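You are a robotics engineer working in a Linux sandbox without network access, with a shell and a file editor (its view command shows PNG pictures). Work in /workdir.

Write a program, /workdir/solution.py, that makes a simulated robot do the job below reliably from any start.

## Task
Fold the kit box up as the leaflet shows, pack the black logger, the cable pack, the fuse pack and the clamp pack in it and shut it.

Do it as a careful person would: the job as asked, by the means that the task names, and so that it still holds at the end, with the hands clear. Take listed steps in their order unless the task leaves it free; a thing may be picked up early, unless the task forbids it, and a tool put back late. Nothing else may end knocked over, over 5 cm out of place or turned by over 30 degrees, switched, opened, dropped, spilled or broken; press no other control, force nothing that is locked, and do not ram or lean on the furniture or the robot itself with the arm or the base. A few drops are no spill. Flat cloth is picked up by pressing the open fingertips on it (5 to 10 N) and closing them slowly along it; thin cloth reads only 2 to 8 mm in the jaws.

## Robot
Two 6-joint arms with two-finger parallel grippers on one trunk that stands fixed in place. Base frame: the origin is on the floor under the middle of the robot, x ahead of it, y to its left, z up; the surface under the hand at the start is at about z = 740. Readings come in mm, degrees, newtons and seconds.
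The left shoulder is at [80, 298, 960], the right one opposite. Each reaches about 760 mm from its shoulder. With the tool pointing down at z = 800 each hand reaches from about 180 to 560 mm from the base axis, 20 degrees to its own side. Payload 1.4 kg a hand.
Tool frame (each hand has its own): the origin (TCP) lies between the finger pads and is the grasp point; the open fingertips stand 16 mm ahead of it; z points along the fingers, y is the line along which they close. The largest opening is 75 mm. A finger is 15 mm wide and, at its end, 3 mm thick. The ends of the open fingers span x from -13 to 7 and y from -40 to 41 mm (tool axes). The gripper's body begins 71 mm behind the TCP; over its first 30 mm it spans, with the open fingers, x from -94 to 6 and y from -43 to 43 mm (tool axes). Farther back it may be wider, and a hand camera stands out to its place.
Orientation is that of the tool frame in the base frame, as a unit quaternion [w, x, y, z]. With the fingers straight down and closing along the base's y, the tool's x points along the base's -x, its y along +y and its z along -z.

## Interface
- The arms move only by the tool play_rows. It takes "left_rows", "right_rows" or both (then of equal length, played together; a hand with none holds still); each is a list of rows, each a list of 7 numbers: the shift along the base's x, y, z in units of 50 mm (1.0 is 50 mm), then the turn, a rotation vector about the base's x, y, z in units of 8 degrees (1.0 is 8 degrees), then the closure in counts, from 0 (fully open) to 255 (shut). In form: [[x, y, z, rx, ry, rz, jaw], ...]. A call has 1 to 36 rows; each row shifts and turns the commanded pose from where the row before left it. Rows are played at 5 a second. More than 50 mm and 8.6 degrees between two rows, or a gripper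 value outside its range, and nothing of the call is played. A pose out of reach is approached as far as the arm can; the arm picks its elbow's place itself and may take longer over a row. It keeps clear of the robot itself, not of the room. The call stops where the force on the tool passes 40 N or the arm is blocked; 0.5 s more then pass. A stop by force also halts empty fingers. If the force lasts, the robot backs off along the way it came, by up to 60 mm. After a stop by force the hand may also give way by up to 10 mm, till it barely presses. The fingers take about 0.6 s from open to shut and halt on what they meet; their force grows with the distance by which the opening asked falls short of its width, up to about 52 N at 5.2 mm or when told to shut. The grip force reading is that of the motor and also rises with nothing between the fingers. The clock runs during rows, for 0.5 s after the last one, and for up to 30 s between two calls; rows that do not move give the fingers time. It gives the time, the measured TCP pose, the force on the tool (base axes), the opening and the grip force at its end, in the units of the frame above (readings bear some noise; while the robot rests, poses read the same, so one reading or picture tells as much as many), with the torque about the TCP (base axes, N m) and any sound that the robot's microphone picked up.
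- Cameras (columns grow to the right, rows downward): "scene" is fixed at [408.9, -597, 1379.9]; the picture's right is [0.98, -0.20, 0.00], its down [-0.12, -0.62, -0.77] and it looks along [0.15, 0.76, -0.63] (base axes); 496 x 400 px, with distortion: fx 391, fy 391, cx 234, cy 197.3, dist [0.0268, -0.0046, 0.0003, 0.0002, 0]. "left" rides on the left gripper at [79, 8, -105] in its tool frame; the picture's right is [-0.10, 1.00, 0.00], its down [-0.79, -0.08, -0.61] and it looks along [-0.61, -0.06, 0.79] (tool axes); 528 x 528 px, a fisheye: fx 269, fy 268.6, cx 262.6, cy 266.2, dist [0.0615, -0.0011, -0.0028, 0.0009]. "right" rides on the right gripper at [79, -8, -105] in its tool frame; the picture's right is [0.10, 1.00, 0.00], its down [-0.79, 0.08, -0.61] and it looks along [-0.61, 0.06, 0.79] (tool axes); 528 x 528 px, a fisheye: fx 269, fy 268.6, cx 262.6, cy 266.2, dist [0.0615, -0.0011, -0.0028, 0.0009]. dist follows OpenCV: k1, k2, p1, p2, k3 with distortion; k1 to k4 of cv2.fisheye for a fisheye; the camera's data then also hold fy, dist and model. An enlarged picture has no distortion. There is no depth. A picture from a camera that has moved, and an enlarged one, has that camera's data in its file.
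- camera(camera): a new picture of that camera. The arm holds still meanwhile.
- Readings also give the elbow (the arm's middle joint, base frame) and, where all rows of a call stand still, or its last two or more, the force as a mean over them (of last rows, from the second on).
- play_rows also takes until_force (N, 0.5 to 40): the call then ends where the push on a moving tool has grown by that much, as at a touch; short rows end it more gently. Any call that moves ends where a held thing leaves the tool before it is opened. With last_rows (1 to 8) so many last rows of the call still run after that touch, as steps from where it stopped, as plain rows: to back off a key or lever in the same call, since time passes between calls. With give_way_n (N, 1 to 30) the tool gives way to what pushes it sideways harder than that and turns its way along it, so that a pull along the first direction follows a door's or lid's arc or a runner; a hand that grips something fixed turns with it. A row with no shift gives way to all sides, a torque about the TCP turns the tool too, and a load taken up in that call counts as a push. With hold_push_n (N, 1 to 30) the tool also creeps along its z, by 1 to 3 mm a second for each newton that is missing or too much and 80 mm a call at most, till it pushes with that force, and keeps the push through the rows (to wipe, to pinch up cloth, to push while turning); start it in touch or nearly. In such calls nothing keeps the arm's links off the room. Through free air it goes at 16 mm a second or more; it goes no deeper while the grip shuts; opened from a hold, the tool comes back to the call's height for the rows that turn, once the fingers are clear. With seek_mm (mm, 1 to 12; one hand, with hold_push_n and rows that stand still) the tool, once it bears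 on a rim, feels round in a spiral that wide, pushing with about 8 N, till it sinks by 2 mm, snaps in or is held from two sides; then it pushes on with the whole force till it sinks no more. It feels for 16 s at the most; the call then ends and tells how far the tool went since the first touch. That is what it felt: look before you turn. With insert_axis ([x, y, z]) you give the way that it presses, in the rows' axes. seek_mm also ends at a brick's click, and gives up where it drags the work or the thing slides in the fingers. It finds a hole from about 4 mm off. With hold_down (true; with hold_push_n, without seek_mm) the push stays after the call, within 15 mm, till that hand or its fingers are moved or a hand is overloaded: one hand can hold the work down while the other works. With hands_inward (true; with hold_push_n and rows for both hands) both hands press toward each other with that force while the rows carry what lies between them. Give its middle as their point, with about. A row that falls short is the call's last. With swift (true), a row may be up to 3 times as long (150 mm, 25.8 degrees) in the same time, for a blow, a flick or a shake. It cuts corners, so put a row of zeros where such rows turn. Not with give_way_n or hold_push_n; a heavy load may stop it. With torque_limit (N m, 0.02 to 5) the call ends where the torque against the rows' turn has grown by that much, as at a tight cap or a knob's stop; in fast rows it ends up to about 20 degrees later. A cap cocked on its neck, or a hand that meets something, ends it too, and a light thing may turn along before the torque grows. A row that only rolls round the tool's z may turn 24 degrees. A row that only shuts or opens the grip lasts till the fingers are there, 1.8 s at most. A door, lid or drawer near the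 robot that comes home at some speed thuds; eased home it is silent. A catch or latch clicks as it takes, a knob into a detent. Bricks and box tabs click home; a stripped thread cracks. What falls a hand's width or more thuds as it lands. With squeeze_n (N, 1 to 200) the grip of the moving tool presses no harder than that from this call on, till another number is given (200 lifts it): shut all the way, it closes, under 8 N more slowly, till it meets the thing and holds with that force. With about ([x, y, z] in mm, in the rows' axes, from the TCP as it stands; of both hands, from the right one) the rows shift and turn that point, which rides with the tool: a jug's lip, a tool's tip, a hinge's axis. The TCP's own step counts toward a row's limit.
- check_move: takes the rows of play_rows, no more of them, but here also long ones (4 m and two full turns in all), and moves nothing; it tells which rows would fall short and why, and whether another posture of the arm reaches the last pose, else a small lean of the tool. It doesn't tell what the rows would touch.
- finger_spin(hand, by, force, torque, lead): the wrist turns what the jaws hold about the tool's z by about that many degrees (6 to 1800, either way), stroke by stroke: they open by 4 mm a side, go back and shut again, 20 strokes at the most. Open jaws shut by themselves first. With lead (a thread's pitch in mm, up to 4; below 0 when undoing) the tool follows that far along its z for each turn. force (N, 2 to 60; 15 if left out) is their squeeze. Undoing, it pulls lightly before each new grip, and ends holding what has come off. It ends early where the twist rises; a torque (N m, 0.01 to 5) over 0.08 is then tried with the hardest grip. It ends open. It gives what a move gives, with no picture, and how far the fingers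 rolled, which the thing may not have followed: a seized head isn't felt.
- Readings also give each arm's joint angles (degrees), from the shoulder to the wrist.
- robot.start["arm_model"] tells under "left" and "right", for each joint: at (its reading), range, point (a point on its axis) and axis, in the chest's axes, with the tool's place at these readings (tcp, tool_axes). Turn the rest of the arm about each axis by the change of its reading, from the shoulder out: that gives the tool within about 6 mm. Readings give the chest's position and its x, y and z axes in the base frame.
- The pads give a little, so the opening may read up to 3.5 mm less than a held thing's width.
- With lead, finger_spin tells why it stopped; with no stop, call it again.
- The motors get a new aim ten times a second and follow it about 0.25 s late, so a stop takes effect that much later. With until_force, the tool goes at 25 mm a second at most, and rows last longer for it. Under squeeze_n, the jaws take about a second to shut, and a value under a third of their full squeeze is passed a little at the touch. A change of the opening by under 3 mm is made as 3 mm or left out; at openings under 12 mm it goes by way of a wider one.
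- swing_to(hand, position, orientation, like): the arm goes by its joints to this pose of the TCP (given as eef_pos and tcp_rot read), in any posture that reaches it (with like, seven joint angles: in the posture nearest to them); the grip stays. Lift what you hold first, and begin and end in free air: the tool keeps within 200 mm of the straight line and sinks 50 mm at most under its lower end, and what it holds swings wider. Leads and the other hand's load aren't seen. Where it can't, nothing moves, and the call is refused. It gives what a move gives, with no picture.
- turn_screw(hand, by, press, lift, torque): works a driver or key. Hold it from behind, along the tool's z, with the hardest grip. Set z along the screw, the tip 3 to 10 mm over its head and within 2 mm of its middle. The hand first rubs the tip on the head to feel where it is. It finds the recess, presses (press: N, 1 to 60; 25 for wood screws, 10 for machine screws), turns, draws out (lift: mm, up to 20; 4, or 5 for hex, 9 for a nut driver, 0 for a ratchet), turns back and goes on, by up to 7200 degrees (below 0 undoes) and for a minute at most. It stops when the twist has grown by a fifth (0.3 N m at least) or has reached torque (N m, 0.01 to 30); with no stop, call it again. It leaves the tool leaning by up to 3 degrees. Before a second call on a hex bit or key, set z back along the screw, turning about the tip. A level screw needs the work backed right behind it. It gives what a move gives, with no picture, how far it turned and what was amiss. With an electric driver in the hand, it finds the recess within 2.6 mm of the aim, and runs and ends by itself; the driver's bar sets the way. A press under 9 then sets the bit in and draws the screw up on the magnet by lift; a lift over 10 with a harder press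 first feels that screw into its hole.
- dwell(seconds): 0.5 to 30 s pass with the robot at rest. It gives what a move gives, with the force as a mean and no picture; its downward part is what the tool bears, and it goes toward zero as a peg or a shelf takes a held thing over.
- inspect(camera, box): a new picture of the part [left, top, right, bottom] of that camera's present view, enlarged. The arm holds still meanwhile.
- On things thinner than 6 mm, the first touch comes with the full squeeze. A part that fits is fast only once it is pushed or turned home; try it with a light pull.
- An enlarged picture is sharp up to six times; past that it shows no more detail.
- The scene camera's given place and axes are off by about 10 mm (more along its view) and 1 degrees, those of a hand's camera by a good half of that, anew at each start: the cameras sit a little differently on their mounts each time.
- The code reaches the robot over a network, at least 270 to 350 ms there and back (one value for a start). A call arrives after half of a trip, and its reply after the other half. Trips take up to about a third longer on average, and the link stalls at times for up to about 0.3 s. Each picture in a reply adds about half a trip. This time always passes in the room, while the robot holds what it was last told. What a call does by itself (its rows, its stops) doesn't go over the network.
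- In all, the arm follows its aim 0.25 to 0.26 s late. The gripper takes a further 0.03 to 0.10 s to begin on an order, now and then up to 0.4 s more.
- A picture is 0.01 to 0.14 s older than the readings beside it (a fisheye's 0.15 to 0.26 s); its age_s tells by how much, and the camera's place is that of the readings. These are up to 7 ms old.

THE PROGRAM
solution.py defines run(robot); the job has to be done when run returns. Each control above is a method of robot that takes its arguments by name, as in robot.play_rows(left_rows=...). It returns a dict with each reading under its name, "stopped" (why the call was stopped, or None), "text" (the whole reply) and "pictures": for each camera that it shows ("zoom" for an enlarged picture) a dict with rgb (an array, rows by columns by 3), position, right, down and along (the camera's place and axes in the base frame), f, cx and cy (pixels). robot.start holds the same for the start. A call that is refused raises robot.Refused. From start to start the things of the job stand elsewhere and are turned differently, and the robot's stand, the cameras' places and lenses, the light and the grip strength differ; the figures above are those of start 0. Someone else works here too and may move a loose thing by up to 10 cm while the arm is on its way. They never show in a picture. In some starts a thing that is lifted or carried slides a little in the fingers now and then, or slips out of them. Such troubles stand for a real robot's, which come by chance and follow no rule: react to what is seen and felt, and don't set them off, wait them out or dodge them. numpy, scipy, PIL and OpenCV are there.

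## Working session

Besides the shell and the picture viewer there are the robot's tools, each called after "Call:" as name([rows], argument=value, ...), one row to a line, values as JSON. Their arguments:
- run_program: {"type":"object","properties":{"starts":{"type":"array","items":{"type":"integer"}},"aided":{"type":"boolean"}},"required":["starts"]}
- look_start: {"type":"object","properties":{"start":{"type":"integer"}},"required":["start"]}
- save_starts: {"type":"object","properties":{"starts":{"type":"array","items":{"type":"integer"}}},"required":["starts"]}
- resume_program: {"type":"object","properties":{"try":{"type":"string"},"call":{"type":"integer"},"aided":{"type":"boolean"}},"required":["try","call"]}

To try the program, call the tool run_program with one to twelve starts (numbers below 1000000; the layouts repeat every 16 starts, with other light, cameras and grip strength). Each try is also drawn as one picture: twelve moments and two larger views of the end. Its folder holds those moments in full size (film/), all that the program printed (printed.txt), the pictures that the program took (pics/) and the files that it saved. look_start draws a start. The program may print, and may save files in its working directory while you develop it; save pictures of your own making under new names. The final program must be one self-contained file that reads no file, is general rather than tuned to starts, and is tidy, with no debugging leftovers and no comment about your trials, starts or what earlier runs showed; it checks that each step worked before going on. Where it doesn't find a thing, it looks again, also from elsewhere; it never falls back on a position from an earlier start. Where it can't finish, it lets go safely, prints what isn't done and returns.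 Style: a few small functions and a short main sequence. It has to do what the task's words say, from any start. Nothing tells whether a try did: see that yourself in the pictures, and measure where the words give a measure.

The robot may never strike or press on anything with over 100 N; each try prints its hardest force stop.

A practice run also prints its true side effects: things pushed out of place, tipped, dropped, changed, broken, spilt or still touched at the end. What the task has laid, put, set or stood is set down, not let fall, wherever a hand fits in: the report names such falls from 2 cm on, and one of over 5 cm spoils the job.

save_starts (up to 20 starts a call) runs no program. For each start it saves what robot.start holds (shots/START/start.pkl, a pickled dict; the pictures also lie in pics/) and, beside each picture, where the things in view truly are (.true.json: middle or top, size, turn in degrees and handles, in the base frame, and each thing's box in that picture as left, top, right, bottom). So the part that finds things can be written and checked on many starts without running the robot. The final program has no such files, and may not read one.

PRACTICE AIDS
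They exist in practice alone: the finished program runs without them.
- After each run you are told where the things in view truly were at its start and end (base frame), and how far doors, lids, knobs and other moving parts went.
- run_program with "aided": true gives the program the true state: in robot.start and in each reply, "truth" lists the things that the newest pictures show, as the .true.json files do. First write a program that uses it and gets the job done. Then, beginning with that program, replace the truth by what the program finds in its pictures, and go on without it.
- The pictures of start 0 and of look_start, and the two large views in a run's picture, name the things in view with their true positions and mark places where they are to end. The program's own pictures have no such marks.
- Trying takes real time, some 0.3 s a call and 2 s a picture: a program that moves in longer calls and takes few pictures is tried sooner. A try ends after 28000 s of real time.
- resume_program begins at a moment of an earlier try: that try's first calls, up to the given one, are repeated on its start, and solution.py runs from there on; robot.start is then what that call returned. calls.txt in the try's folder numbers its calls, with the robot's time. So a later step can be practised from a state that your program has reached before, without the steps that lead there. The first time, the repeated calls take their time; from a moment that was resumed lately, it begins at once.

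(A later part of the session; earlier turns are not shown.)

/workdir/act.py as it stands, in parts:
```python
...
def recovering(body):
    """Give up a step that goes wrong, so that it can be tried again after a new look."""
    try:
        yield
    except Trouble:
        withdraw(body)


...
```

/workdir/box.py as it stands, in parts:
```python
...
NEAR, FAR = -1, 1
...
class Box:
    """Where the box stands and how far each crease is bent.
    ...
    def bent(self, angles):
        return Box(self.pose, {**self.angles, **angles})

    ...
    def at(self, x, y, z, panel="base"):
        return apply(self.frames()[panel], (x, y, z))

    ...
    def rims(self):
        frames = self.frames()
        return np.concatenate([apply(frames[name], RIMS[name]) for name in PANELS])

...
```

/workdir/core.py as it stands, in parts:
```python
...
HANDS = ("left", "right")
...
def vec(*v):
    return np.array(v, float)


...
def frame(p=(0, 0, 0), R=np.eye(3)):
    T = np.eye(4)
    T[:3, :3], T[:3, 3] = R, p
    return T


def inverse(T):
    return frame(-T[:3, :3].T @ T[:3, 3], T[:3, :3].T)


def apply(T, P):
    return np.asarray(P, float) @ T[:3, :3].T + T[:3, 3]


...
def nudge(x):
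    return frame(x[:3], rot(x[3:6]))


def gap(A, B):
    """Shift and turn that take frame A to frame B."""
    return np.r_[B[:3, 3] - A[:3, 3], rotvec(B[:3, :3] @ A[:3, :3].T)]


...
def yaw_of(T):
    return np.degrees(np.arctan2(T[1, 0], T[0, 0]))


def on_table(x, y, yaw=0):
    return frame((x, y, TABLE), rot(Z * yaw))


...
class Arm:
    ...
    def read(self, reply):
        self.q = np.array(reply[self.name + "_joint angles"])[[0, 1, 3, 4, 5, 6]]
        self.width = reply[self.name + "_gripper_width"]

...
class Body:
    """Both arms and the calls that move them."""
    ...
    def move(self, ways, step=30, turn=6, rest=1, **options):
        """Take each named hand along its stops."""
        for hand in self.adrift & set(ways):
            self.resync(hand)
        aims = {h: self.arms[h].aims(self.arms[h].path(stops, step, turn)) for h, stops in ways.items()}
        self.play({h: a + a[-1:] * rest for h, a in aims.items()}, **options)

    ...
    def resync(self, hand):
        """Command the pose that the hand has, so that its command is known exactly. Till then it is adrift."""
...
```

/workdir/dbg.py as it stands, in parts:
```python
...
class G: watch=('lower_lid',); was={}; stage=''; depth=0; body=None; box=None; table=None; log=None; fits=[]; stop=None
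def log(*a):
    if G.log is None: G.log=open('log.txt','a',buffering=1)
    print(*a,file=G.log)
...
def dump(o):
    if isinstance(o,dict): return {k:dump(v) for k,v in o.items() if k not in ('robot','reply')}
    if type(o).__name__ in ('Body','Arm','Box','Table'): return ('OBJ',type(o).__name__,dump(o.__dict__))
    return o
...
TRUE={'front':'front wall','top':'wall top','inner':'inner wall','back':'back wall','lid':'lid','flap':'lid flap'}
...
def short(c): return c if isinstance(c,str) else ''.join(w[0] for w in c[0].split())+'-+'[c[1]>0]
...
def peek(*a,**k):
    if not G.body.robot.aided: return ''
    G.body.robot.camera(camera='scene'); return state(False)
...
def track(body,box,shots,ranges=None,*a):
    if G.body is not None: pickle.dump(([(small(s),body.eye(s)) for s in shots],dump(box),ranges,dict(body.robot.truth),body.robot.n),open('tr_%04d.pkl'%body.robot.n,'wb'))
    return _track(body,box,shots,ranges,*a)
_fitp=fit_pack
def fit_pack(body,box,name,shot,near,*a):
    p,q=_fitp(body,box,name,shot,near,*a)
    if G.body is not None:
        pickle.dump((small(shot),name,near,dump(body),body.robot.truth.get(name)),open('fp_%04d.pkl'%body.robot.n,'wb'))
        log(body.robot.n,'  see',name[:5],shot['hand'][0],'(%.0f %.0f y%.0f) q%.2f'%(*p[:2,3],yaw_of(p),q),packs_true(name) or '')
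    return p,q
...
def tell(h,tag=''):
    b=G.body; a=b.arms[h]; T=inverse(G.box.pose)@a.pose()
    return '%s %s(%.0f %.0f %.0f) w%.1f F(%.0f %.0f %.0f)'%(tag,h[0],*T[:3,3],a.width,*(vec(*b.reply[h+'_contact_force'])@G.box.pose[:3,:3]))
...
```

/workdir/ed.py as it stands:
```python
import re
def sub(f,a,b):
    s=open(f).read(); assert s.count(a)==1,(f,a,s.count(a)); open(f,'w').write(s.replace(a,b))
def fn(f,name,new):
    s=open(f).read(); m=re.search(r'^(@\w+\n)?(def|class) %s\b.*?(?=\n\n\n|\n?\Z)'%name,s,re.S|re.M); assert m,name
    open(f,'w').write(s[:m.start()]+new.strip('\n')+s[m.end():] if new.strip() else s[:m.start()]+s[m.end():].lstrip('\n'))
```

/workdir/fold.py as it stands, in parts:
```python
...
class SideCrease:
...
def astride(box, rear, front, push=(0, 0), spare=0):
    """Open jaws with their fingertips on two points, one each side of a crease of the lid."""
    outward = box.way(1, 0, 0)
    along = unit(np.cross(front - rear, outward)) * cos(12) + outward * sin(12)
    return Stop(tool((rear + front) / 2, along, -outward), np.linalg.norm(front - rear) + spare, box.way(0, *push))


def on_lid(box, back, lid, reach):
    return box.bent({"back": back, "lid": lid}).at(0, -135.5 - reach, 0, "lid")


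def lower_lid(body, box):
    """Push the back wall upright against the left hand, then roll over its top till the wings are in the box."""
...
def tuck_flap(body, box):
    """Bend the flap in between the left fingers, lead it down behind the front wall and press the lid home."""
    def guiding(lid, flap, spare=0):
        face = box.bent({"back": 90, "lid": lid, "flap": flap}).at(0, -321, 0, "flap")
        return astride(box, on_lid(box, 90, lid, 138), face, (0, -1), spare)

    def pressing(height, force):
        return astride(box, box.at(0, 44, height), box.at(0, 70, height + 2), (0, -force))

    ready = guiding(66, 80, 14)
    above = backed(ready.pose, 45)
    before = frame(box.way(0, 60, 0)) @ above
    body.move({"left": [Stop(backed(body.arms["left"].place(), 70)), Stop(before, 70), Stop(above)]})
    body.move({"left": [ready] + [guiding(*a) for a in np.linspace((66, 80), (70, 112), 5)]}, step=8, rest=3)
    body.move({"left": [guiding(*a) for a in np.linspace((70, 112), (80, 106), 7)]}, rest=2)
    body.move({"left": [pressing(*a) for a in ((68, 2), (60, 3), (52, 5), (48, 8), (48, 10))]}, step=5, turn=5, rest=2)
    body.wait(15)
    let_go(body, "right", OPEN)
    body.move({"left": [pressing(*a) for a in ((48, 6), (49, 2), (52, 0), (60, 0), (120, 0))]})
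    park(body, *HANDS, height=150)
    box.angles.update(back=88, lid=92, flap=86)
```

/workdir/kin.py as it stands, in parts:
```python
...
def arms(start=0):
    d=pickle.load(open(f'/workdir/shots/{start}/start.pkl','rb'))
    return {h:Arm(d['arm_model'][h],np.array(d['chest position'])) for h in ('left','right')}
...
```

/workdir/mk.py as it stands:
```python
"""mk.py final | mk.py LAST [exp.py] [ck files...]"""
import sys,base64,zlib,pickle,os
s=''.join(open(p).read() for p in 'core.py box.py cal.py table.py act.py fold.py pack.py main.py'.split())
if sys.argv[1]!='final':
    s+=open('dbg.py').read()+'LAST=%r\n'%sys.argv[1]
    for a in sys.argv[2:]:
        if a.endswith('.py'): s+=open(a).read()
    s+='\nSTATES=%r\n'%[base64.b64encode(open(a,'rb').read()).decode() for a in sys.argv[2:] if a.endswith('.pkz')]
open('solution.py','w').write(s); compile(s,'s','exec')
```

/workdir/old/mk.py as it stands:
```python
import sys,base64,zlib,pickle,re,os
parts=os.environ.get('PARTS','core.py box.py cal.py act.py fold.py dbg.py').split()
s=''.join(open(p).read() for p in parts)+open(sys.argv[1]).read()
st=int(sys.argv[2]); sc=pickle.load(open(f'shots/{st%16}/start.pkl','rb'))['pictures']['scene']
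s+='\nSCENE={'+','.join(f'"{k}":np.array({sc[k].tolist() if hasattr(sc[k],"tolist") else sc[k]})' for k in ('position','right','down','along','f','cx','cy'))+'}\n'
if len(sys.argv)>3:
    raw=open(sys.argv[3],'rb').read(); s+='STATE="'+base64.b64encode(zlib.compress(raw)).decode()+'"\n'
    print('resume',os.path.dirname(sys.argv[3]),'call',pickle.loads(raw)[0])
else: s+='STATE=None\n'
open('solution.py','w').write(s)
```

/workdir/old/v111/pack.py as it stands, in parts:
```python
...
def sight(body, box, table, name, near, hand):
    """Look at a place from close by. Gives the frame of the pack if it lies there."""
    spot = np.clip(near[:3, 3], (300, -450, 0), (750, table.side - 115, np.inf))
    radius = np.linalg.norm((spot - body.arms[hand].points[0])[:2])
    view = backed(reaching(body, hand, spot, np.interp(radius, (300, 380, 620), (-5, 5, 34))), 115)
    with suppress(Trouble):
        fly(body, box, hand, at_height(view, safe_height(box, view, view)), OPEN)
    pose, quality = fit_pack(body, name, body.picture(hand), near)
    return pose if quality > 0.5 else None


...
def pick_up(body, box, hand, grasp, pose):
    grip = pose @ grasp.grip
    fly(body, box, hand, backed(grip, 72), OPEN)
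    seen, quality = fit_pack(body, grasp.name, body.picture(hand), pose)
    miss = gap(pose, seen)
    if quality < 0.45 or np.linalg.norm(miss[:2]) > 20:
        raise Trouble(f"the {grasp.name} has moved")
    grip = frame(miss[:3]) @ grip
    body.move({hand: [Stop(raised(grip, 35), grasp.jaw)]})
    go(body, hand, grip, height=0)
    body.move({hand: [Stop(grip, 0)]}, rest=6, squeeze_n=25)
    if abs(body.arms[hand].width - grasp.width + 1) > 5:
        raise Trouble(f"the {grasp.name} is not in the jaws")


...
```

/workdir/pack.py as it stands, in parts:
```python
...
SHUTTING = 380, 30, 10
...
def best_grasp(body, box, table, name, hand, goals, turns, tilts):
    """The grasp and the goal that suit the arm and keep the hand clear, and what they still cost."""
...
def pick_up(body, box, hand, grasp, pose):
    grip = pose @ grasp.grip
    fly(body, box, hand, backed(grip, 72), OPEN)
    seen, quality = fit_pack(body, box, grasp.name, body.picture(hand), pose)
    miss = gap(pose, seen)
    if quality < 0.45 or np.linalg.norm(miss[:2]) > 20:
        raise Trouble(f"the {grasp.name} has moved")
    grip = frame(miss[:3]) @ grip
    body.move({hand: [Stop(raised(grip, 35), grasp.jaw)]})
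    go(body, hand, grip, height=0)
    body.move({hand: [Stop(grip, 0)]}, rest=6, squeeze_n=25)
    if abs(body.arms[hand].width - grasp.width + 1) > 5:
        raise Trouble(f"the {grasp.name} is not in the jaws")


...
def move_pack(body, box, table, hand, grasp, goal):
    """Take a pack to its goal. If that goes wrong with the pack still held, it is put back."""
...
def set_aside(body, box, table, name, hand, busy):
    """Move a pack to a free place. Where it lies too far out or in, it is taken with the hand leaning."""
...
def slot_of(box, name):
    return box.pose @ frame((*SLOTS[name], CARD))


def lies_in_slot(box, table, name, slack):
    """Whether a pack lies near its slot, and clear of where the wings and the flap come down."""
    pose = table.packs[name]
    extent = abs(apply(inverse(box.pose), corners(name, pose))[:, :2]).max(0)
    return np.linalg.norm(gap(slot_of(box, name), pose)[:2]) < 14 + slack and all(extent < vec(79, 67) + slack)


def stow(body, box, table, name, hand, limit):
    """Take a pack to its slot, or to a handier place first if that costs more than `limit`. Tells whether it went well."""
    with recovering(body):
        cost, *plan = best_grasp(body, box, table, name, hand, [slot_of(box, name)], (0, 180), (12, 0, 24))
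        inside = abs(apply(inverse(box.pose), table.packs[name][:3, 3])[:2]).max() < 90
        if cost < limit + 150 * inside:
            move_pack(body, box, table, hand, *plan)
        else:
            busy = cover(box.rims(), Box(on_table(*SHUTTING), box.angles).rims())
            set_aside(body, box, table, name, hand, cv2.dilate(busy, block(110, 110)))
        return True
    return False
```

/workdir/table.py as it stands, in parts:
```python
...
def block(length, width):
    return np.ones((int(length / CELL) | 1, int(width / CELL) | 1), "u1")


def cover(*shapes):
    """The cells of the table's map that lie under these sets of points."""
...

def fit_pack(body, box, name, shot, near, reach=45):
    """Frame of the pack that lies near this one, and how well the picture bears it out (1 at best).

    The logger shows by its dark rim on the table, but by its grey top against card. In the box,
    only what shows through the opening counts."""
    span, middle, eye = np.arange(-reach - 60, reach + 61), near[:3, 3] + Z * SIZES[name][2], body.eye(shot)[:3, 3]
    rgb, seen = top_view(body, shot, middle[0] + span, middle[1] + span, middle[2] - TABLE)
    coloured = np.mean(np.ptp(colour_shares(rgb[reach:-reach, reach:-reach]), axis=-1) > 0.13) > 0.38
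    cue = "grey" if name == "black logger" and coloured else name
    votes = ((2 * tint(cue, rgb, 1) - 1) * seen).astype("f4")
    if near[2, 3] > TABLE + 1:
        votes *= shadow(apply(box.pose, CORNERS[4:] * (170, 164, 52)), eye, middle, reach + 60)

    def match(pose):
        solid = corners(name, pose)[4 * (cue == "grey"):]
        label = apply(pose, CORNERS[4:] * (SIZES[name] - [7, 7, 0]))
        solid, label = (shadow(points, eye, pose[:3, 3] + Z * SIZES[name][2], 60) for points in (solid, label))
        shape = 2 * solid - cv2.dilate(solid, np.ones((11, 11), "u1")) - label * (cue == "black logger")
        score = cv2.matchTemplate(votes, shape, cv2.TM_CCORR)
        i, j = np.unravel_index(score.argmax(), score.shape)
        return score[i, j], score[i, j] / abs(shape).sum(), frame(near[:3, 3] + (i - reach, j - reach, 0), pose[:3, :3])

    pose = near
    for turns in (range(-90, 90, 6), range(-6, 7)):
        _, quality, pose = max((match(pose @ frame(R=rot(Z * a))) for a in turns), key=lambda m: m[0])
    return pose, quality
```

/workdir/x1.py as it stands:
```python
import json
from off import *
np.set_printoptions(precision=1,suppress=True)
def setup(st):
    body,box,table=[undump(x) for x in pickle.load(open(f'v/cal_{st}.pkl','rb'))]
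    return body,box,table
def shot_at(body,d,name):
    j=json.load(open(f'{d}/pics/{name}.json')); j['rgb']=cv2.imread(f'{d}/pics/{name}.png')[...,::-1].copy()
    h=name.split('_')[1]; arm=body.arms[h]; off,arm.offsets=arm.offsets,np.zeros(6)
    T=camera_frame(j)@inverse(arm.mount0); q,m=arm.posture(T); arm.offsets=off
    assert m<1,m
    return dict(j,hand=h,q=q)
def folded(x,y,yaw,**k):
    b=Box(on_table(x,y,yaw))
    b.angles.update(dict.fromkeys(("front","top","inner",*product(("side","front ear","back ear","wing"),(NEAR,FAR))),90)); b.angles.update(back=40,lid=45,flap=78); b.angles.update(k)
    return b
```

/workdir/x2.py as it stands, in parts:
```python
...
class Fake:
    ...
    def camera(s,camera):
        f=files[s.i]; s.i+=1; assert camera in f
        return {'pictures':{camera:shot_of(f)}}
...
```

```bash
cd /workdir && cp old/v111/table.py table.py; cat > e1.py <<'EOF'
from ed import *
sub('dbg.py','def fit_pack(body,box,name,shot,near,*a):\n    p,q=_fitp(body,box,name,','def fit_pack(body,name,shot,near,*a):\n    p,q=_fitp(body,name,')
sub('pack.py','fit_pack(body, box, name,','fit_pack(body, name,')
sub('pack.py','fit_pack(body, box, grasp.name,','fit_pack(body, grasp.name,')
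sub('pack.py','all(extent < vec(79, 67) + slack)','all(extent < vec(80, 68) + slack)')
fn('pack.py','stow','''
def stow(body, box, table, name, hand, limit):
    """Take a pack to its slot, or to a handier place first if that costs more than `limit`. Tells whether it went well.

    One that has just missed its slot is aimed past it by as much."""
    pose, slot = table.packs[name], slot_of(box, name)
    inside = abs(apply(inverse(box.pose), pose[:3, 3])[:2]).max() < 90
    goal = frame(inside * gap(pose, slot)[:3].clip(-8, 8) * [1, 1, 0]) @ slot
    with recovering(body):
        cost, *plan = best_grasp(body, box, table, name, hand, [goal], (0, 180), (12, 0, 24))
        if cost < limit + 150 * inside:
            move_pack(body, box, table, hand, *plan)
        else:
            busy = cover(box.rims(), Box(on_table(*SHUTTING), box.angles).rims())
            set_aside(body, box, table, name, hand, cv2.dilate(busy, block(110, 110)))
        return True
    return False
''')
EOF
cat > e2.py <<'EOF'
exec(open('x1.py').read())
body,box,table=setup(1013); d='runs/111_start1013'
box=folded(382,25,9)
print(track(body,box,[shot_at(body,d,n) for n in ('526_left','528_left')],{'back':(0,60),'lid':(0,70),'flap':(20,92),('wing',NEAR):(0,100),('wing',FAR):(0,100)},0.8),box.pose[:2,3],yaw_of(box.pose),{k:round(v) for k,v in box.angles.items()})
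for n in ('526_left','528_left'):
    s=shot_at(body,d,n); b=box.bent({}); track(body,b,[s],{},0.8); print(b.pose[:2,3],yaw_of(b.pose))
open('v/ck_0471.pkz','wb').write(zlib.compress(pickle.dumps((471,1323.9,'shut',dump(body),dump(box),dump(table)))))
for ns in (('545_left','547_left'),('547_left','549_left','551_left'),('549_left','551_left','553_left')):
    b=box.bent(dict(back=88,lid=92,flap=86)); _a=agreement; fits=[]
    def agreement(v,x):
        r=_a(v,x); fits.append(round(r,3)); return r
    print(ns,track(body,b,[shot_at(body,d,n) for n in ns],{"back": (0, 92), "lid": (0, 96), "flap": (20, 92)},0.88),fits,b.pose[:2,3],yaw_of(b.pose),[round(b.angles[c]) for c in ('back','lid','flap')]); agreement=_a
EOF
python3 e1.py && python3 e2.py; for f in core box cal table act fold pack main; do diff old/v111/$f.py $f.py | grep -c '^[<>]'; done
```

```text
True [380.5  36.5] 8.981450294640938 {'base': 0, 'front': 90, 'top': 90, 'inner': 90, 'back': 37, 'lid': 34, 'flap': 81, ('side', -1): 90, ('front ear', -1): 90, ('back ear', -1): 90, ('wing', -1): 85, ('side', 1): 90, ('front ear', 1): 90, ('back ear', 1): 90, ('wing', 1): 101}
[380.6  36. ] 9.003708938146055
[376.4  36.7] 9.08064817937554
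('545_left', '547_left') False [] [380.5  36.5] 8.981450294640938 [88, 92, 86]
('547_left', '549_left', '551_left') True [] [385.7  20.1] 7.886871413655834 [48, 47, 26]
('549_left', '551_left', '553_left') True [] [385.9  20.4] 7.770791759410718 [47, 48, 26]
23
0
0
0
4
2
16
2
```

```bash
cd /workdir && cat > exp.py <<'EOF'
def spy_moves(*names):
    inner=Body.move
    def mv(self,ways,*a,**k):
        who=sys._getframe(1).f_code.co_name
        try: inner(self,ways,*a,**k)
        finally:
            if who in names:
                self.robot.camera(camera='scene'); T=self.robot.truth; kb=T['kit box']
                log(who[:4],'(%.0f %.0f %.0f)'%(*kb['centre'][:2],(kb['yaw']+360)%360-180),*['%s%.0f'%(short(c)[:2],T[TRUE[c]]['now']) for c in ('back','lid','flap',('wing',-1),('wing',1))],
                    *[tell(h)+' e'+str(np.round(gap(s[-1].pose,self.arms[h].pose())[:3]@G.box.pose[:3,:3]).astype(int)) for h,s in ways.items()])
    Body.move=mv
def experiment(body,box,table):
    G.watch=()
    for a in body.arms.values(): a.read(body.reply); a.jaw=a.width; a.push=np.zeros(3)
    for h in HANDS: body.resync(h)
    spy_moves('lower_lid','tuck_flap')
    log(peek())
    with recovering(body):
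        lower_lid(body,box); tuck_flap(body,box)
    log(peek())
EOF
python3 mk.py shut exp.py v/ck_0471.pkz && echo BUILT
```

```text
BUILT
```

Call:
resume_program(try="runs/111_start1013", call=471, aided=true)

```text
start 1013: the program ran to its end; ended at 1390 s after 27 calls; force stops 0; side effects: none; picture: runs/113_start1013/film.png
truly, at the start (base frame, mm): kit box middle [400.0, 219.0, 741.0], turned -159.0 degrees; black logger middle [360.0, -154.0, 749.0], turned -137.0 degrees; kit box inside top [401.0, 218.0, 743.0], turned -159.0 degrees; cable pack middle [562.0, -183.0, 749.0], turned 24.0 degrees; fuse pack middle [475.0, 432.0, 748.0], turned -168.0 degrees; clamp pack middle [317.0, 485.0, 749.0], turned 112.0 degrees; kit box right back ear middle [331.0, 74.0, 741.0], turned to 0.0 degrees (shut 90.0, open 0.0); kit box right lid wing middle [380.0, -24.0, 741.0], turned to 0.0 degrees (shut 90.0, open 0.0); kit box right front ear middle [252.0, 283.0, 741.0], turned to -0.0 degrees (shut 90.0, open 0.0); kit box right side middle [292.0, 178.0, 741.0], turned to 0.0 degrees (shut 90.0, open 0.0); kit box front wall middle [360.0, 323.0, 741.0], turned to -0.0 degrees (shut 90.0, open 0.0); kit box wall top middle [350.0, 349.0, 741.0], turned to -0.0 degrees (shut 90.0, open 0.0); kit box inner wall middle [340.0, 375.0, 741.0], turned to -0.0 degrees (shut 90.0, open 0.0); kit box lid middle [478.0, 16.0, 741.0], turned to 0.0 degrees (shut 90.0, open 0.0); kit box back wall middle [440.0, 115.0, 741.0], turned to -0.0 degrees (shut 90.0, open 0.0); kit box lid flap middle [514.0, -78.0, 741.0], turned to 0.0 degrees (shut 90.0, open 0.0)
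truly, at the end (base frame, mm): kit box middle [383.0, 27.0, 741.0], turned -173.0 degrees; black logger middle [343.0, 52.0, 752.0], turned -172.0 degrees; kit box inside top [383.0, 25.0, 743.0], turned -173.0 degrees; cable pack middle [352.0, -10.0, 752.0], turned 8.0 degrees; fuse pack middle [433.0, 3.0, 751.0], turned -173.0 degrees; clamp pack middle [413.0, 65.0, 752.0], turned 7.0 degrees; kit box wall top middle [372.0, 110.0, 791.0], turned to 86.5 degrees (shut 90.0, open 0.0); folded blue t-shirt middle [457.0, -436.0, 769.0], turned -89.0 degrees; kit box right front ear middle [310.0, 102.0, 766.0], turned to 89.6 degrees (shut 90.0, open 0.0); kit box front wall middle [372.0, 113.0, 766.0], turned to 89.4 degrees (shut 90.0, open 0.0); kit box inner wall middle [373.0, 106.0, 767.0], turned to 92.7 degrees (shut 90.0, open 0.0); kit box lid flap middle [373.0, 102.0, 766.0], turned to 85.7 degrees (shut 90.0, open 0.0); folded blue t-shirt middle [474.0, -431.0, 749.0], turned -91.0 degrees; kit box right back ear middle [330.0, -64.0, 766.0], turned to 89.4 degrees (shut 90.0, open 0.0); kit box back wall middle [394.0, -60.0, 766.0], turned to 87.5 degrees (shut 90.0, open 0.0); kit box lid middle [384.0, 20.0, 788.0], turned to 94.0 degrees (shut 90.0, open 0.0)
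truly, parts that move: kit box right back ear turns from 90 (shut) to 0 (open) degrees: 0 at the start, -7 to 164.6 on the way, 89.4 at the end; kit box right lid wing turns from 90 (shut) to 0 (open) degrees: 0 at the start, -2.1 to 153 on the way, 91.2 at the end; kit box right front ear turns from 90 (shut) to 0 (open) degrees: -0 at the start, -6.9 to 165.4 on the way, 89.6 at the end; kit box right side turns from 90 (shut) to 0 (open) degrees: 0 at the start, 0 to 139.9 on the way, 89.6 at the end; kit box front wall turns from 90 (shut) to 0 (open) degrees: -0 at the start, -5.2 to 90.6 on the way, 89.4 at the end; kit box wall top turns from 90 (shut) to 0 (open) degrees: -0 at the start, -0 to 97.6 on the way, 86.5 at the end; kit box inner wall turns from 90 (shut) to 0 (open) degrees: -0 at the start, -0 to 109.4 on the way, 92.7 at the end; kit box lid turns from 90 (shut) to 0 (open) degrees: 0 at the start, -0.8 to 94 on the way, 94 at the end
DONE shut 498
```

```bash
cd /workdir; cat runs/113_start1013/log.txt | cut -c1-200
```

```text
resumed 471 shut
/(377 29 7) top=/87 back=/? lid=/? flap=/82 w-=/? w+=/94
lowe (381 29 7) ba35 li33 fl82 w-91 w+94  r(-5 -146 31) w30.0 F(0 -2 2) e[-2 -1 -2]
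lowe (381 26 8) ba90 li47 fl82 w-91 w+94  r(-1 -83 51) w30.2 F(2 -7 0) e[-1 -4 -1]  l(-3 88 34) w0.0 F(-1 5 3) e[-3 -2  2]
lowe (382 26 8) ba90 li61 fl82 w-91 w+94  r(1 -68 57) w60.0 F(-1 -1 -1) e[ 1 -3 -1]
474 lower_lid  /(382 26 8) back=/90 lid=/61 w-=/91~
tuck (382 26 8) ba90 li61 fl82 w-91 w+94  l(-10 68 145) w69.6 F(-2 3 -1) e[ 0  0 -2]
tuck (382 27 8) ba88 li76 fl90 w-91 w+94  l(-5 63 87) w29.4 F(0 -0 1) e[-5  8 -5]
tuck (382 27 8) ba87 li86 fl92 w-91 w+94  l(-5 65 64) w29.4 F(-0 1 3) e[-5  4 -2]
tuck (383 27 7) ba89 li93 fl87 w-91 w+94  l(-4 60 49) w25.4 F(1 -0 14) e[-4  3  0]
tuck (383 27 7) ba88 li94 fl86 w-91 w+94  l(4 55 126) w25.6 F(1 -0 -1) e[ 4 -2  5]
483 tuck_flap  /(383 27 7) back=/88 lid=/94~ flap=/86
/(383 27 7) 
```

```bash
cd /workdir && cat > e1.py <<'EOF'
from ed import *
sub('fold.py','''    def guiding(lid, flap, spare=0):
        face = box.bent({"back": 90, "lid": lid, "flap": flap}).at(0, -321, 0, "flap")
        return astride(box, on_lid(box, 90, lid, 138), face, (0, -1), spare)
''','''    def guiding(lid, flap, force, spare=0):
        face = box.bent({"back": 90, "lid": lid, "flap": flap}).at(0, -321, 0, "flap")
        return astride(box, on_lid(box, 90, lid, 138), face, (-force, -1), spare)
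''')
sub('fold.py','guiding(66, 80, 14)','guiding(64, 80, 0, 14)')
sub('fold.py','np.linspace((66, 80), (70, 112), 5)','np.linspace((64, 80, 0), (66, 114, 3), 5)')
sub('fold.py','np.linspace((70, 112), (80, 106), 7)','np.linspace((66, 114, 3), (80, 106, 3), 9)')
EOF
python3 e1.py && cat > e3.py <<'EOF'
import sys,re
s=open('exp.py').read()
s=re.sub(r'\nSHIFT=.*','',s)+'\nSHIFT=%s'%sys.argv[1]
s=s.replace("lower_lid(body,box); tuck_flap(body,box)","lower_lid(body,box); box.pose=box.pose@nudge(vec(*SHIFT)); tuck_flap(body,box)")
open('exp.py','w').write(s)
EOF
python3 e3.py "0,0,0,0,0,0" && python3 mk.py shut exp.py v/ck_0471.pkz && echo BUILT
```

```text
BUILT
```

Call:
resume_program(try="runs/111_start1013", call=471, aided=true)

```text
start 1013: the program ran to its end; ended at 1391 s after 27 calls; force stops 0; side effects: none; picture: runs/114_start1013/film.png
truly, at the start (base frame, mm): kit box middle [400.0, 219.0, 741.0], turned -159.0 degrees; black logger middle [360.0, -154.0, 749.0], turned -137.0 degrees; kit box inside top [401.0, 218.0, 743.0], turned -159.0 degrees; cable pack middle [562.0, -183.0, 749.0], turned 24.0 degrees; fuse pack middle [475.0, 432.0, 748.0], turned -168.0 degrees; clamp pack middle [317.0, 485.0, 749.0], turned 112.0 degrees; kit box right back ear middle [331.0, 74.0, 741.0], turned to 0.0 degrees (shut 90.0, open 0.0); kit box right lid wing middle [380.0, -24.0, 741.0], turned to 0.0 degrees (shut 90.0, open 0.0); kit box right front ear middle [252.0, 283.0, 741.0], turned to -0.0 degrees (shut 90.0, open 0.0); kit box right side middle [292.0, 178.0, 741.0], turned to 0.0 degrees (shut 90.0, open 0.0); kit box front wall middle [360.0, 323.0, 741.0], turned to -0.0 degrees (shut 90.0, open 0.0); kit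 box wall top middle [350.0, 349.0, 741.0], turned to -0.0 degrees (shut 90.0, open 0.0); kit box inner wall middle [340.0, 375.0, 741.0], turned to -0.0 degrees (shut 90.0, open 0.0); kit box lid middle [478.0, 16.0, 741.0], turned to 0.0 degrees (shut 90.0, open 0.0); kit box back wall middle [440.0, 115.0, 741.0], turned to -0.0 degrees (shut 90.0, open 0.0); kit box lid flap middle [514.0, -78.0, 741.0], turned to 0.0 degrees (shut 90.0, open 0.0)
truly, at the end (base frame, mm): kit box middle [383.0, 26.0, 741.0], turned -173.0 degrees; black logger middle [343.0, 51.0, 752.0], turned -172.0 degrees; kit box inside top [383.0, 24.0, 743.0], turned -173.0 degrees; cable pack middle [353.0, -11.0, 752.0], turned 8.0 degrees; fuse pack middle [433.0, 2.0, 751.0], turned -173.0 degrees; clamp pack middle [413.0, 64.0, 752.0], turned 7.0 degrees; kit box wall top middle [372.0, 109.0, 791.0], turned to 86.6 degrees (shut 90.0, open 0.0); folded blue t-shirt middle [457.0, -436.0, 769.0], turned -89.0 degrees; kit box right front ear middle [311.0, 101.0, 766.0], turned to 89.6 degrees (shut 90.0, open 0.0); kit box front wall middle [372.0, 112.0, 766.0], turned to 89.4 degrees (shut 90.0, open 0.0); kit box inner wall middle [373.0, 105.0, 767.0], turned to 92.6 degrees (shut 90.0, open 0.0); kit box lid flap middle [374.0, 101.0, 766.0], turned to 85.8 degrees (shut 90.0, open 0.0); folded blue t-shirt middle [474.0, -431.0, 749.0], turned -91.0 degrees; kit box right back ear middle [330.0, -65.0, 766.0], turned to 89.4 degrees (shut 90.0, open 0.0); kit box back wall middle [395.0, -61.0, 766.0], turned to 87.5 degrees (shut 90.0, open 0.0); kit box lid middle [384.0, 19.0, 788.0], turned to 93.9 degrees (shut 90.0, open 0.0)
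truly, parts that move: kit box right back ear turns from 90 (shut) to 0 (open) degrees: 0 at the start, 0 to 90.1 on the way, 89.4 at the end; kit box right lid wing turns from 90 (shut) to 0 (open) degrees: 0 at the start, 0 to 91.3 on the way, 91.1 at the end; kit box right front ear turns from 90 (shut) to 0 (open) degrees: -0 at the start, -0 to 89.9 on the way, 89.6 at the end; kit box right side turns from 90 (shut) to 0 (open) degrees: 0 at the start, 0 to 89.7 on the way, 89.6 at the end; kit box front wall turns from 90 (shut) to 0 (open) degrees: -0 at the start, -0 to 90.4 on the way, 89.4 at the end; kit box wall top turns from 90 (shut) to 0 (open) degrees: -0 at the start, -0 to 87.2 on the way, 86.6 at the end; kit box inner wall turns from 90 (shut) to 0 (open) degrees: -0 at the start, -0 to 92.6 on the way, 92.6 at the end; kit box lid turns from 90 (shut) to 0 (open) degrees: 0 at the start, 0 to 93.9 on the way, 93.9 at the end
DONE shut 498
```

```bash
cd /workdir; cat $(ls -dt runs/*|head -1)/log.txt | cut -c1-200
```

```text
resumed 471 shut
/(377 29 7) top=/87 back=/? lid=/? flap=/82 w-=/91 w+=/94
lowe (380 29 7) ba34 li33 fl82 w-91 w+94  r(-5 -145 30) w30.0 F(-0 -1 1) e[-3  0 -2]
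lowe (382 26 8) ba90 li47 fl82 w-91 w+94  r(-1 -83 52) w30.2 F(1 -6 1) e[-1 -3  0]  l(-2 89 34) w0.0 F(-0 4 4) e[-2 -1  2]
lowe (382 26 8) ba90 li61 fl82 w-91 w+94  r(2 -68 57) w60.0 F(-0 -1 -2) e[ 2 -3 -1]
474 lower_lid  /(382 26 8) back=/90 lid=/61
tuck (382 26 8) ba90 li61 fl82 w-91 w+94  l(-10 65 150) w69.6 F(-3 2 0) e[-1  0 -2]
tuck (382 27 8) ba85 li74 fl102 w-91 w+94  l(-4 53 100) w28.4 F(2 0 0) e[-4  1 -1]
tuck (382 26 8) ba87 li85 fl100 w-91 w+94  l(-4 61 65) w30.8 F(-1 -0 2) e[-4 -1 -1]
tuck (383 26 7) ba89 li94 fl86 w-91 w+94  l(-4 60 49) w24.8 F(1 0 14) e[-4  3  0]
tuck (383 26 7) ba88 li94 fl86 w-91 w+94  l(2 55 125) w25.0 F(0 0 -2) e[ 2 -2  4]
483 tuck_flap  /(383 26 7) back=/88 lid=/94 flap=/86
/(383 26 7) 
```

```bash
cd /workdir && cat > e1.py <<'EOF'
from ed import *
sub('fold.py','.at(0, -321, 0, "flap")\n        return astride(box, on_lid(box, 90, lid, 138)','.at(0, -325, 0, "flap")\n        return astride(box, on_lid(box, 90, lid, 135)')
sub('fold.py','np.linspace((64, 80, 0), (66, 114, 3), 5)','np.linspace((64, 80, 0), (66, 128, 3), 6)')
sub('fold.py','np.linspace((66, 114, 3), (80, 106, 3), 9)','np.linspace((66, 128, 3), (79, 121, 3), 9)')
EOF
python3 e1.py && python3 e3.py "0,5,0,0,0,0" && python3 mk.py shut exp.py v/ck_0471.pkz && echo BUILT
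```

```text
BUILT
```

Call:
resume_program(try="runs/111_start1013", call=471, aided=true)

```text
start 1013: the program ran to its end; ended at 1392 s after 27 calls; force stops 0; side effects: none; picture: runs/115_start1013/film.png
truly, at the start (base frame, mm): kit box middle [400.0, 219.0, 741.0], turned -159.0 degrees; black logger middle [360.0, -154.0, 749.0], turned -137.0 degrees; kit box inside top [401.0, 218.0, 743.0], turned -159.0 degrees; cable pack middle [562.0, -183.0, 749.0], turned 24.0 degrees; fuse pack middle [475.0, 432.0, 748.0], turned -168.0 degrees; clamp pack middle [317.0, 485.0, 749.0], turned 112.0 degrees; kit box right back ear middle [331.0, 74.0, 741.0], turned to 0.0 degrees (shut 90.0, open 0.0); kit box right lid wing middle [380.0, -24.0, 741.0], turned to 0.0 degrees (shut 90.0, open 0.0); kit box right front ear middle [252.0, 283.0, 741.0], turned to -0.0 degrees (shut 90.0, open 0.0); kit box right side middle [292.0, 178.0, 741.0], turned to 0.0 degrees (shut 90.0, open 0.0); kit box front wall middle [360.0, 323.0, 741.0], turned to -0.0 degrees (shut 90.0, open 0.0); kit box wall top middle [350.0, 349.0, 741.0], turned to -0.0 degrees (shut 90.0, open 0.0); kit box inner wall middle [340.0, 375.0, 741.0], turned to -0.0 degrees (shut 90.0, open 0.0); kit box lid middle [478.0, 16.0, 741.0], turned to 0.0 degrees (shut 90.0, open 0.0); kit box back wall middle [440.0, 115.0, 741.0], turned to -0.0 degrees (shut 90.0, open 0.0); kit box lid flap middle [514.0, -78.0, 741.0], turned to 0.0 degrees (shut 90.0, open 0.0)
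truly, at the end (base frame, mm): kit box middle [384.0, 26.0, 741.0], turned -173.0 degrees; black logger middle [344.0, 52.0, 752.0], turned -172.0 degrees; kit box inside top [384.0, 25.0, 743.0], turned -173.0 degrees; cable pack middle [353.0, -11.0, 752.0], turned 8.0 degrees; fuse pack middle [434.0, 2.0, 751.0], turned -173.0 degrees; clamp pack middle [414.0, 64.0, 752.0], turned 7.0 degrees; kit box wall top middle [374.0, 109.0, 791.0], turned to 87.0 degrees (shut 90.0, open 0.0); folded blue t-shirt middle [457.0, -436.0, 769.0], turned -89.0 degrees; kit box right front ear middle [312.0, 102.0, 766.0], turned to 89.6 degrees (shut 90.0, open 0.0); kit box front wall middle [373.0, 113.0, 766.0], turned to 89.4 degrees (shut 90.0, open 0.0); kit box inner wall middle [374.0, 105.0, 767.0], turned to 92.2 degrees (shut 90.0, open 0.0); kit box lid flap middle [375.0, 101.0, 770.0], turned to 87.0 degrees (shut 90.0, open 0.0); folded blue t-shirt middle [474.0, -431.0, 749.0], turned -91.0 degrees; kit box right back ear middle [330.0, -64.0, 766.0], turned to 89.4 degrees (shut 90.0, open 0.0); kit box back wall middle [394.0, -61.0, 766.0], turned to 87.4 degrees (shut 90.0, open 0.0); kit box lid middle [385.0, 19.0, 790.0], turned to 92.6 degrees (shut 90.0, open 0.0)
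truly, parts that move: kit box right back ear turns from 90 (shut) to 0 (open) degrees: 0 at the start, 0 to 90.1 on the way, 89.4 at the end; kit box right lid wing turns from 90 (shut) to 0 (open) degrees: 0 at the start, 0 to 91.3 on the way, 91.1 at the end; kit box right front ear turns from 90 (shut) to 0 (open) degrees: -0 at the start, -0 to 90 on the way, 89.6 at the end; kit box right side turns from 90 (shut) to 0 (open) degrees: 0 at the start, 0 to 89.7 on the way, 89.6 at the end; kit box front wall turns from 90 (shut) to 0 (open) degrees: -0 at the start, -0 to 90.5 on the way, 89.4 at the end; kit box wall top turns from 90 (shut) to 0 (open) degrees: -0 at the start, -0 to 87.2 on the way, 87 at the end; kit box inner wall turns from 90 (shut) to 0 (open) degrees: -0 at the start, -0 to 92.6 on the way, 92.2 at the end; kit box lid turns from 90 (shut) to 0 (open) degrees: 0 at the start, 0 to 92.6 on the way, 92.6 at the end
DONE shut 498
```

```bash
cd /workdir; cat $(ls -dt runs/*|head -1)/log.txt | cut -c1-200 | tail -n +6;  python3 e3.py "0,-10,0,0,0,0" && python3 mk.py shut exp.py v/ck_0471.pkz && echo BUILT
```

```text
474 lower_lid  /(383 25 7) back=/90 lid=/62
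tuck (383 26 7) ba90 li62 fl82 w-91 w+94  l(-10 65 147) w69.6 F(-3 2 -1) e[-1  0 -2]
tuck (383 27 7) ba86 li73 fl111 w-91 w+94  l(-4 47 97) w26.6 F(-0 2 2) e[-4  0 -1]
tuck (383 27 7) ba87 li84 fl111 w-91 w+94  l(-4 53 67) w28.2 F(-1 1 2) e[-4 -3  0]
tuck (384 26 7) ba90 li92 fl88 w-91 w+94  l(-4 57 51) w25.2 F(1 -0 14) e[-4  0  2]
tuck (384 26 7) ba87 li93 fl87 w-91 w+94  l(2 54 126) w25.2 F(0 0 -2) e[ 2 -3  5]
483 tuck_flap  /(384 26 7) back=/87 lid=/93 flap=/87
/(384 26 7) 
BUILT
```

Call:
resume_program(try="runs/111_start1013", call=471, aided=true)

```text
start 1013: the program ran to its end; ended at 1393 s after 27 calls; force stops 0; side effects: none; picture: runs/116_start1013/film.png
truly, at the start (base frame, mm): kit box middle [400.0, 219.0, 741.0], turned -159.0 degrees; black logger middle [360.0, -154.0, 749.0], turned -137.0 degrees; kit box inside top [401.0, 218.0, 743.0], turned -159.0 degrees; cable pack middle [562.0, -183.0, 749.0], turned 24.0 degrees; fuse pack middle [475.0, 432.0, 748.0], turned -168.0 degrees; clamp pack middle [317.0, 485.0, 749.0], turned 112.0 degrees; kit box right back ear middle [331.0, 74.0, 741.0], turned to 0.0 degrees (shut 90.0, open 0.0); kit box right lid wing middle [380.0, -24.0, 741.0], turned to 0.0 degrees (shut 90.0, open 0.0); kit box right front ear middle [252.0, 283.0, 741.0], turned to -0.0 degrees (shut 90.0, open 0.0); kit box right side middle [292.0, 178.0, 741.0], turned to 0.0 degrees (shut 90.0, open 0.0); kit box front wall middle [360.0, 323.0, 741.0], turned to -0.0 degrees (shut 90.0, open 0.0); kit box wall top middle [350.0, 349.0, 741.0], turned to -0.0 degrees (shut 90.0, open 0.0); kit box inner wall middle [340.0, 375.0, 741.0], turned to -0.0 degrees (shut 90.0, open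 0.0); kit box lid middle [478.0, 16.0, 741.0], turned to 0.0 degrees (shut 90.0, open 0.0); kit box back wall middle [440.0, 115.0, 741.0], turned to -0.0 degrees (shut 90.0, open 0.0); kit box lid flap middle [514.0, -78.0, 741.0], turned to 0.0 degrees (shut 90.0, open 0.0)
truly, at the end (base frame, mm): kit box middle [389.0, 61.0, 741.0], turned -174.0 degrees; black logger middle [355.0, 40.0, 752.0], turned -175.0 degrees; kit box inside top [389.0, 60.0, 743.0], turned -174.0 degrees; cable pack middle [361.0, -2.0, 752.0], turned 5.0 degrees; fuse pack middle [439.0, 34.0, 751.0], turned -174.0 degrees; clamp pack middle [421.0, 96.0, 752.0], turned 6.0 degrees; kit box wall top middle [380.0, 144.0, 791.0], turned to 86.5 degrees (shut 90.0, open 0.0); kit box right front ear middle [318.0, 137.0, 766.0], turned to 89.6 degrees (shut 90.0, open 0.0); kit box front wall middle [380.0, 148.0, 766.0], turned to 89.4 degrees (shut 90.0, open 0.0); kit box inner wall middle [380.0, 141.0, 767.0], turned to 92.6 degrees (shut 90.0, open 0.0); folded blue t-shirt middle [457.0, -436.0, 769.0], turned -89.0 degrees; folded blue t-shirt middle [474.0, -431.0, 749.0], turned -91.0 degrees; kit box right lid wing middle [311.0, -34.0, 859.0], turned to 88.3 degrees (shut 90.0, open 0.0); kit box lid middle [401.0, -44.0, 859.0], turned to 50.4 degrees (shut 90.0, open 0.0); kit box right side middle [298.0, 51.0, 766.0], turned to 89.6 degrees (shut 90.0, open 0.0); kit box lid flap middle [397.0, -11.0, 939.0], turned to 82.8 degrees (shut 90.0, open 0.0)
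truly, parts that move: kit box right back ear turns from 90 (shut) to 0 (open) degrees: 0 at the start, 0 to 90.1 on the way, 89.1 at the end; kit box right lid wing turns from 90 (shut) to 0 (open) degrees: 0 at the start, 0 to 91.3 on the way, 88.3 at the end; kit box right front ear turns from 90 (shut) to 0 (open) degrees: -0 at the start, -0 to 89.6 on the way, 89.6 at the end; kit box right side turns from 90 (shut) to 0 (open) degrees: 0 at the start, 0 to 89.7 on the way, 89.6 at the end; kit box front wall turns from 90 (shut) to 0 (open) degrees: -0 at the start, -0 to 89.9 on the way, 89.4 at the end; kit box wall top turns from 90 (shut) to 0 (open) degrees: -0 at the start, -0 to 87.2 on the way, 86.5 at the end; kit box inner wall turns from 90 (shut) to 0 (open) degrees: -0 at the start, -0 to 92.6 on the way, 92.6 at the end; kit box lid turns from 90 (shut) to 0 (open) degrees: 0 at the start, 0 to 91.4 on the way, 50.4 at the end
DONE shut 498
```

```bash
cd /workdir; cat $(ls -dt runs/*|head -1)/log.txt | cut -c1-200 | tail -n +6
```

```text
474 lower_lid  /(381 27 8) back=/90 lid=/61
tuck (381 27 8) ba90 li61 fl82 w-91 w+94  l(-10 65 148) w69.6 F(-2 4 0) e[ 0  0 -2]
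tuck (381 27 8) ba85 li75 fl128 w-91 w+94  l(-5 54 93) w26.4 F(1 3 2) e[-5  8 -6]
tuck (381 26 8) ba87 li84 fl133 w-91 w+94  l(-4 57 64) w30.6 F(0 2 2) e[-4  1 -3]
tuck (385 17 7) ba87 li91 fl131 w-89 w+94  l(-4 28 91) w33.2 F(-1 9 30) e[ -4 -29  42]
tuck (389 32 7) ba82 li61 fl130 w-88 w+93  l(5 37 132) w27.6 F(0 -1 2) e[  5 -20  11]
483 tuck_flap  /(389 61 6) back=/82~ lid=/50 flap=/83 w-=/88
/(389 61 6) 
```

```bash
cd /workdir && cat > e1.py <<'EOF'
from ed import *
sub('fold.py','''    def pressing(height, force):
        return astride(box, box.at(0, 44, height), box.at(0, 70, height + 2), (0, -force))
''','''    def pressing(height, force, ahead=70, rise=2):
        return astride(box, box.at(0, 44, height), box.at(0, ahead, height + rise), (0, -force))
''')
sub('fold.py','''    body.move({"left": [pressing(*a) for a in ((68, 2), (60, 3), (52, 5), (48, 8), (48, 10))]}, step=5, turn=5, rest=2)
''','''    round_corner = [pressing(*a) for a in ((74, 1, 84, -14), (71, 1, 95, -3), (67, 2, 95, 9), (61, 3, 78, 14))]
    body.move({"left": round_corner + [pressing(*a) for a in ((52, 5), (48, 8), (48, 10))]}, step=5, turn=5, rest=2)
''')
sub('fold.py','''"""Bend the flap in between the left fingers, lead it down behind the front wall and press the lid home."""''','''"""Bend the flap in between the left fingers and lead it down behind the front wall.

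    The front finger then comes out round the corner, and both press the lid home."""''')
EOF
python3 e1.py && python3 e3.py "0,-10,0,0,0,0" && python3 mk.py shut exp.py v/ck_0471.pkz && echo BUILT
```

```text
BUILT
```

Call:
resume_program(try="runs/111_start1013", call=471, aided=true)

```text
start 1013: the program ran to its end; ended at 1394 s after 27 calls; force stops 0; side effects: none; picture: runs/117_start1013/film.png
truly, at the start (base frame, mm): kit box middle [400.0, 219.0, 741.0], turned -159.0 degrees; black logger middle [360.0, -154.0, 749.0], turned -137.0 degrees; kit box inside top [401.0, 218.0, 743.0], turned -159.0 degrees; cable pack middle [562.0, -183.0, 749.0], turned 24.0 degrees; fuse pack middle [475.0, 432.0, 748.0], turned -168.0 degrees; clamp pack middle [317.0, 485.0, 749.0], turned 112.0 degrees; kit box right back ear middle [331.0, 74.0, 741.0], turned to 0.0 degrees (shut 90.0, open 0.0); kit box right lid wing middle [380.0, -24.0, 741.0], turned to 0.0 degrees (shut 90.0, open 0.0); kit box right front ear middle [252.0, 283.0, 741.0], turned to -0.0 degrees (shut 90.0, open 0.0); kit box right side middle [292.0, 178.0, 741.0], turned to 0.0 degrees (shut 90.0, open 0.0); kit box front wall middle [360.0, 323.0, 741.0], turned to -0.0 degrees (shut 90.0, open 0.0); kit box wall top middle [350.0, 349.0, 741.0], turned to -0.0 degrees (shut 90.0, open 0.0); kit box inner wall middle [340.0, 375.0, 741.0], turned to -0.0 degrees (shut 90.0, open 0.0); kit box lid middle [478.0, 16.0, 741.0], turned to 0.0 degrees (shut 90.0, open 0.0); kit box back wall middle [440.0, 115.0, 741.0], turned to -0.0 degrees (shut 90.0, open 0.0); kit box lid flap middle [514.0, -78.0, 741.0], turned to 0.0 degrees (shut 90.0, open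 0.0)
truly, at the end (base frame, mm): kit box middle [384.0, 26.0, 741.0], turned -173.0 degrees; black logger middle [344.0, 51.0, 752.0], turned -172.0 degrees; kit box inside top [384.0, 25.0, 743.0], turned -173.0 degrees; cable pack middle [353.0, -11.0, 752.0], turned 8.0 degrees; fuse pack middle [434.0, 2.0, 751.0], turned -173.0 degrees; clamp pack middle [414.0, 64.0, 752.0], turned 7.0 degrees; kit box wall top middle [373.0, 109.0, 791.0], turned to 86.6 degrees (shut 90.0, open 0.0); folded blue t-shirt middle [457.0, -436.0, 769.0], turned -89.0 degrees; kit box right front ear middle [312.0, 101.0, 766.0], turned to 89.6 degrees (shut 90.0, open 0.0); kit box front wall middle [373.0, 113.0, 766.0], turned to 89.4 degrees (shut 90.0, open 0.0); kit box inner wall middle [374.0, 106.0, 767.0], turned to 92.6 degrees (shut 90.0, open 0.0); kit box lid flap middle [374.0, 101.0, 764.0], turned to 85.4 degrees (shut 90.0, open 0.0); folded blue t-shirt middle [474.0, -431.0, 749.0], turned -91.0 degrees; kit box right back ear middle [331.0, -64.0, 766.0], turned to 89.4 degrees (shut 90.0, open 0.0); kit box back wall middle [395.0, -60.0, 766.0], turned to 87.9 degrees (shut 90.0, open 0.0); kit box lid middle [385.0, 20.0, 787.0], turned to 94.4 degrees (shut 90.0, open 0.0)
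truly, parts that move: kit box right back ear turns from 90 (shut) to 0 (open) degrees: 0 at the start, 0 to 90.2 on the way, 89.4 at the end; kit box right lid wing turns from 90 (shut) to 0 (open) degrees: 0 at the start, 0 to 91.3 on the way, 90.8 at the end; kit box right front ear turns from 90 (shut) to 0 (open) degrees: -0 at the start, -0 to 89.8 on the way, 89.6 at the end; kit box right side turns from 90 (shut) to 0 (open) degrees: 0 at the start, 0 to 89.7 on the way, 89.6 at the end; kit box front wall turns from 90 (shut) to 0 (open) degrees: -0 at the start, -0 to 90.2 on the way, 89.4 at the end; kit box wall top turns from 90 (shut) to 0 (open) degrees: -0 at the start, -0 to 87.2 on the way, 86.6 at the end; kit box inner wall turns from 90 (shut) to 0 (open) degrees: -0 at the start, -0 to 92.6 on the way, 92.6 at the end; kit box lid turns from 90 (shut) to 0 (open) degrees: 0 at the start, 0 to 94.4 on the way, 94.4 at the end
DONE shut 498
```

```bash
cd /workdir; cat $(ls -dt runs/*|head -1)/log.txt | cut -c1-200 | tail -n +6;  python3 e3.py "0,9,4,0,0,0" && python3 mk.py shut exp.py v/ck_0471.pkz && echo BUILT
```

```text
474 lower_lid  /(383 26 8) back=/90 lid=/61
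tuck (383 26 8) ba90 li61 fl82 w-91 w+94  l(-9 65 148) w70.2 F(-2 3 -1) e[ 0  0 -1]
tuck (383 27 8) ba85 li73 fl132 w-91 w+94  l(-5 50 96) w26.2 F(0 2 3) e[-5  3 -2]
tuck (383 26 8) ba87 li84 fl133 w-91 w+94  l(-5 57 65) w30.8 F(-1 2 2) e[-5  1 -2]
tuck (384 27 7) ba88 li94 fl86 w-91 w+94  l(-6 66 50) w25.6 F(1 0 16) e[-6  9  1]
tuck (384 26 7) ba88 li94 fl85 w-91 w+94  l(6 56 126) w26.0 F(0 1 -1) e[ 6 -1  5]
483 tuck_flap  /(384 26 7) back=/88 lid=/94 flap=/85
/(384 26 7) 
BUILT
```

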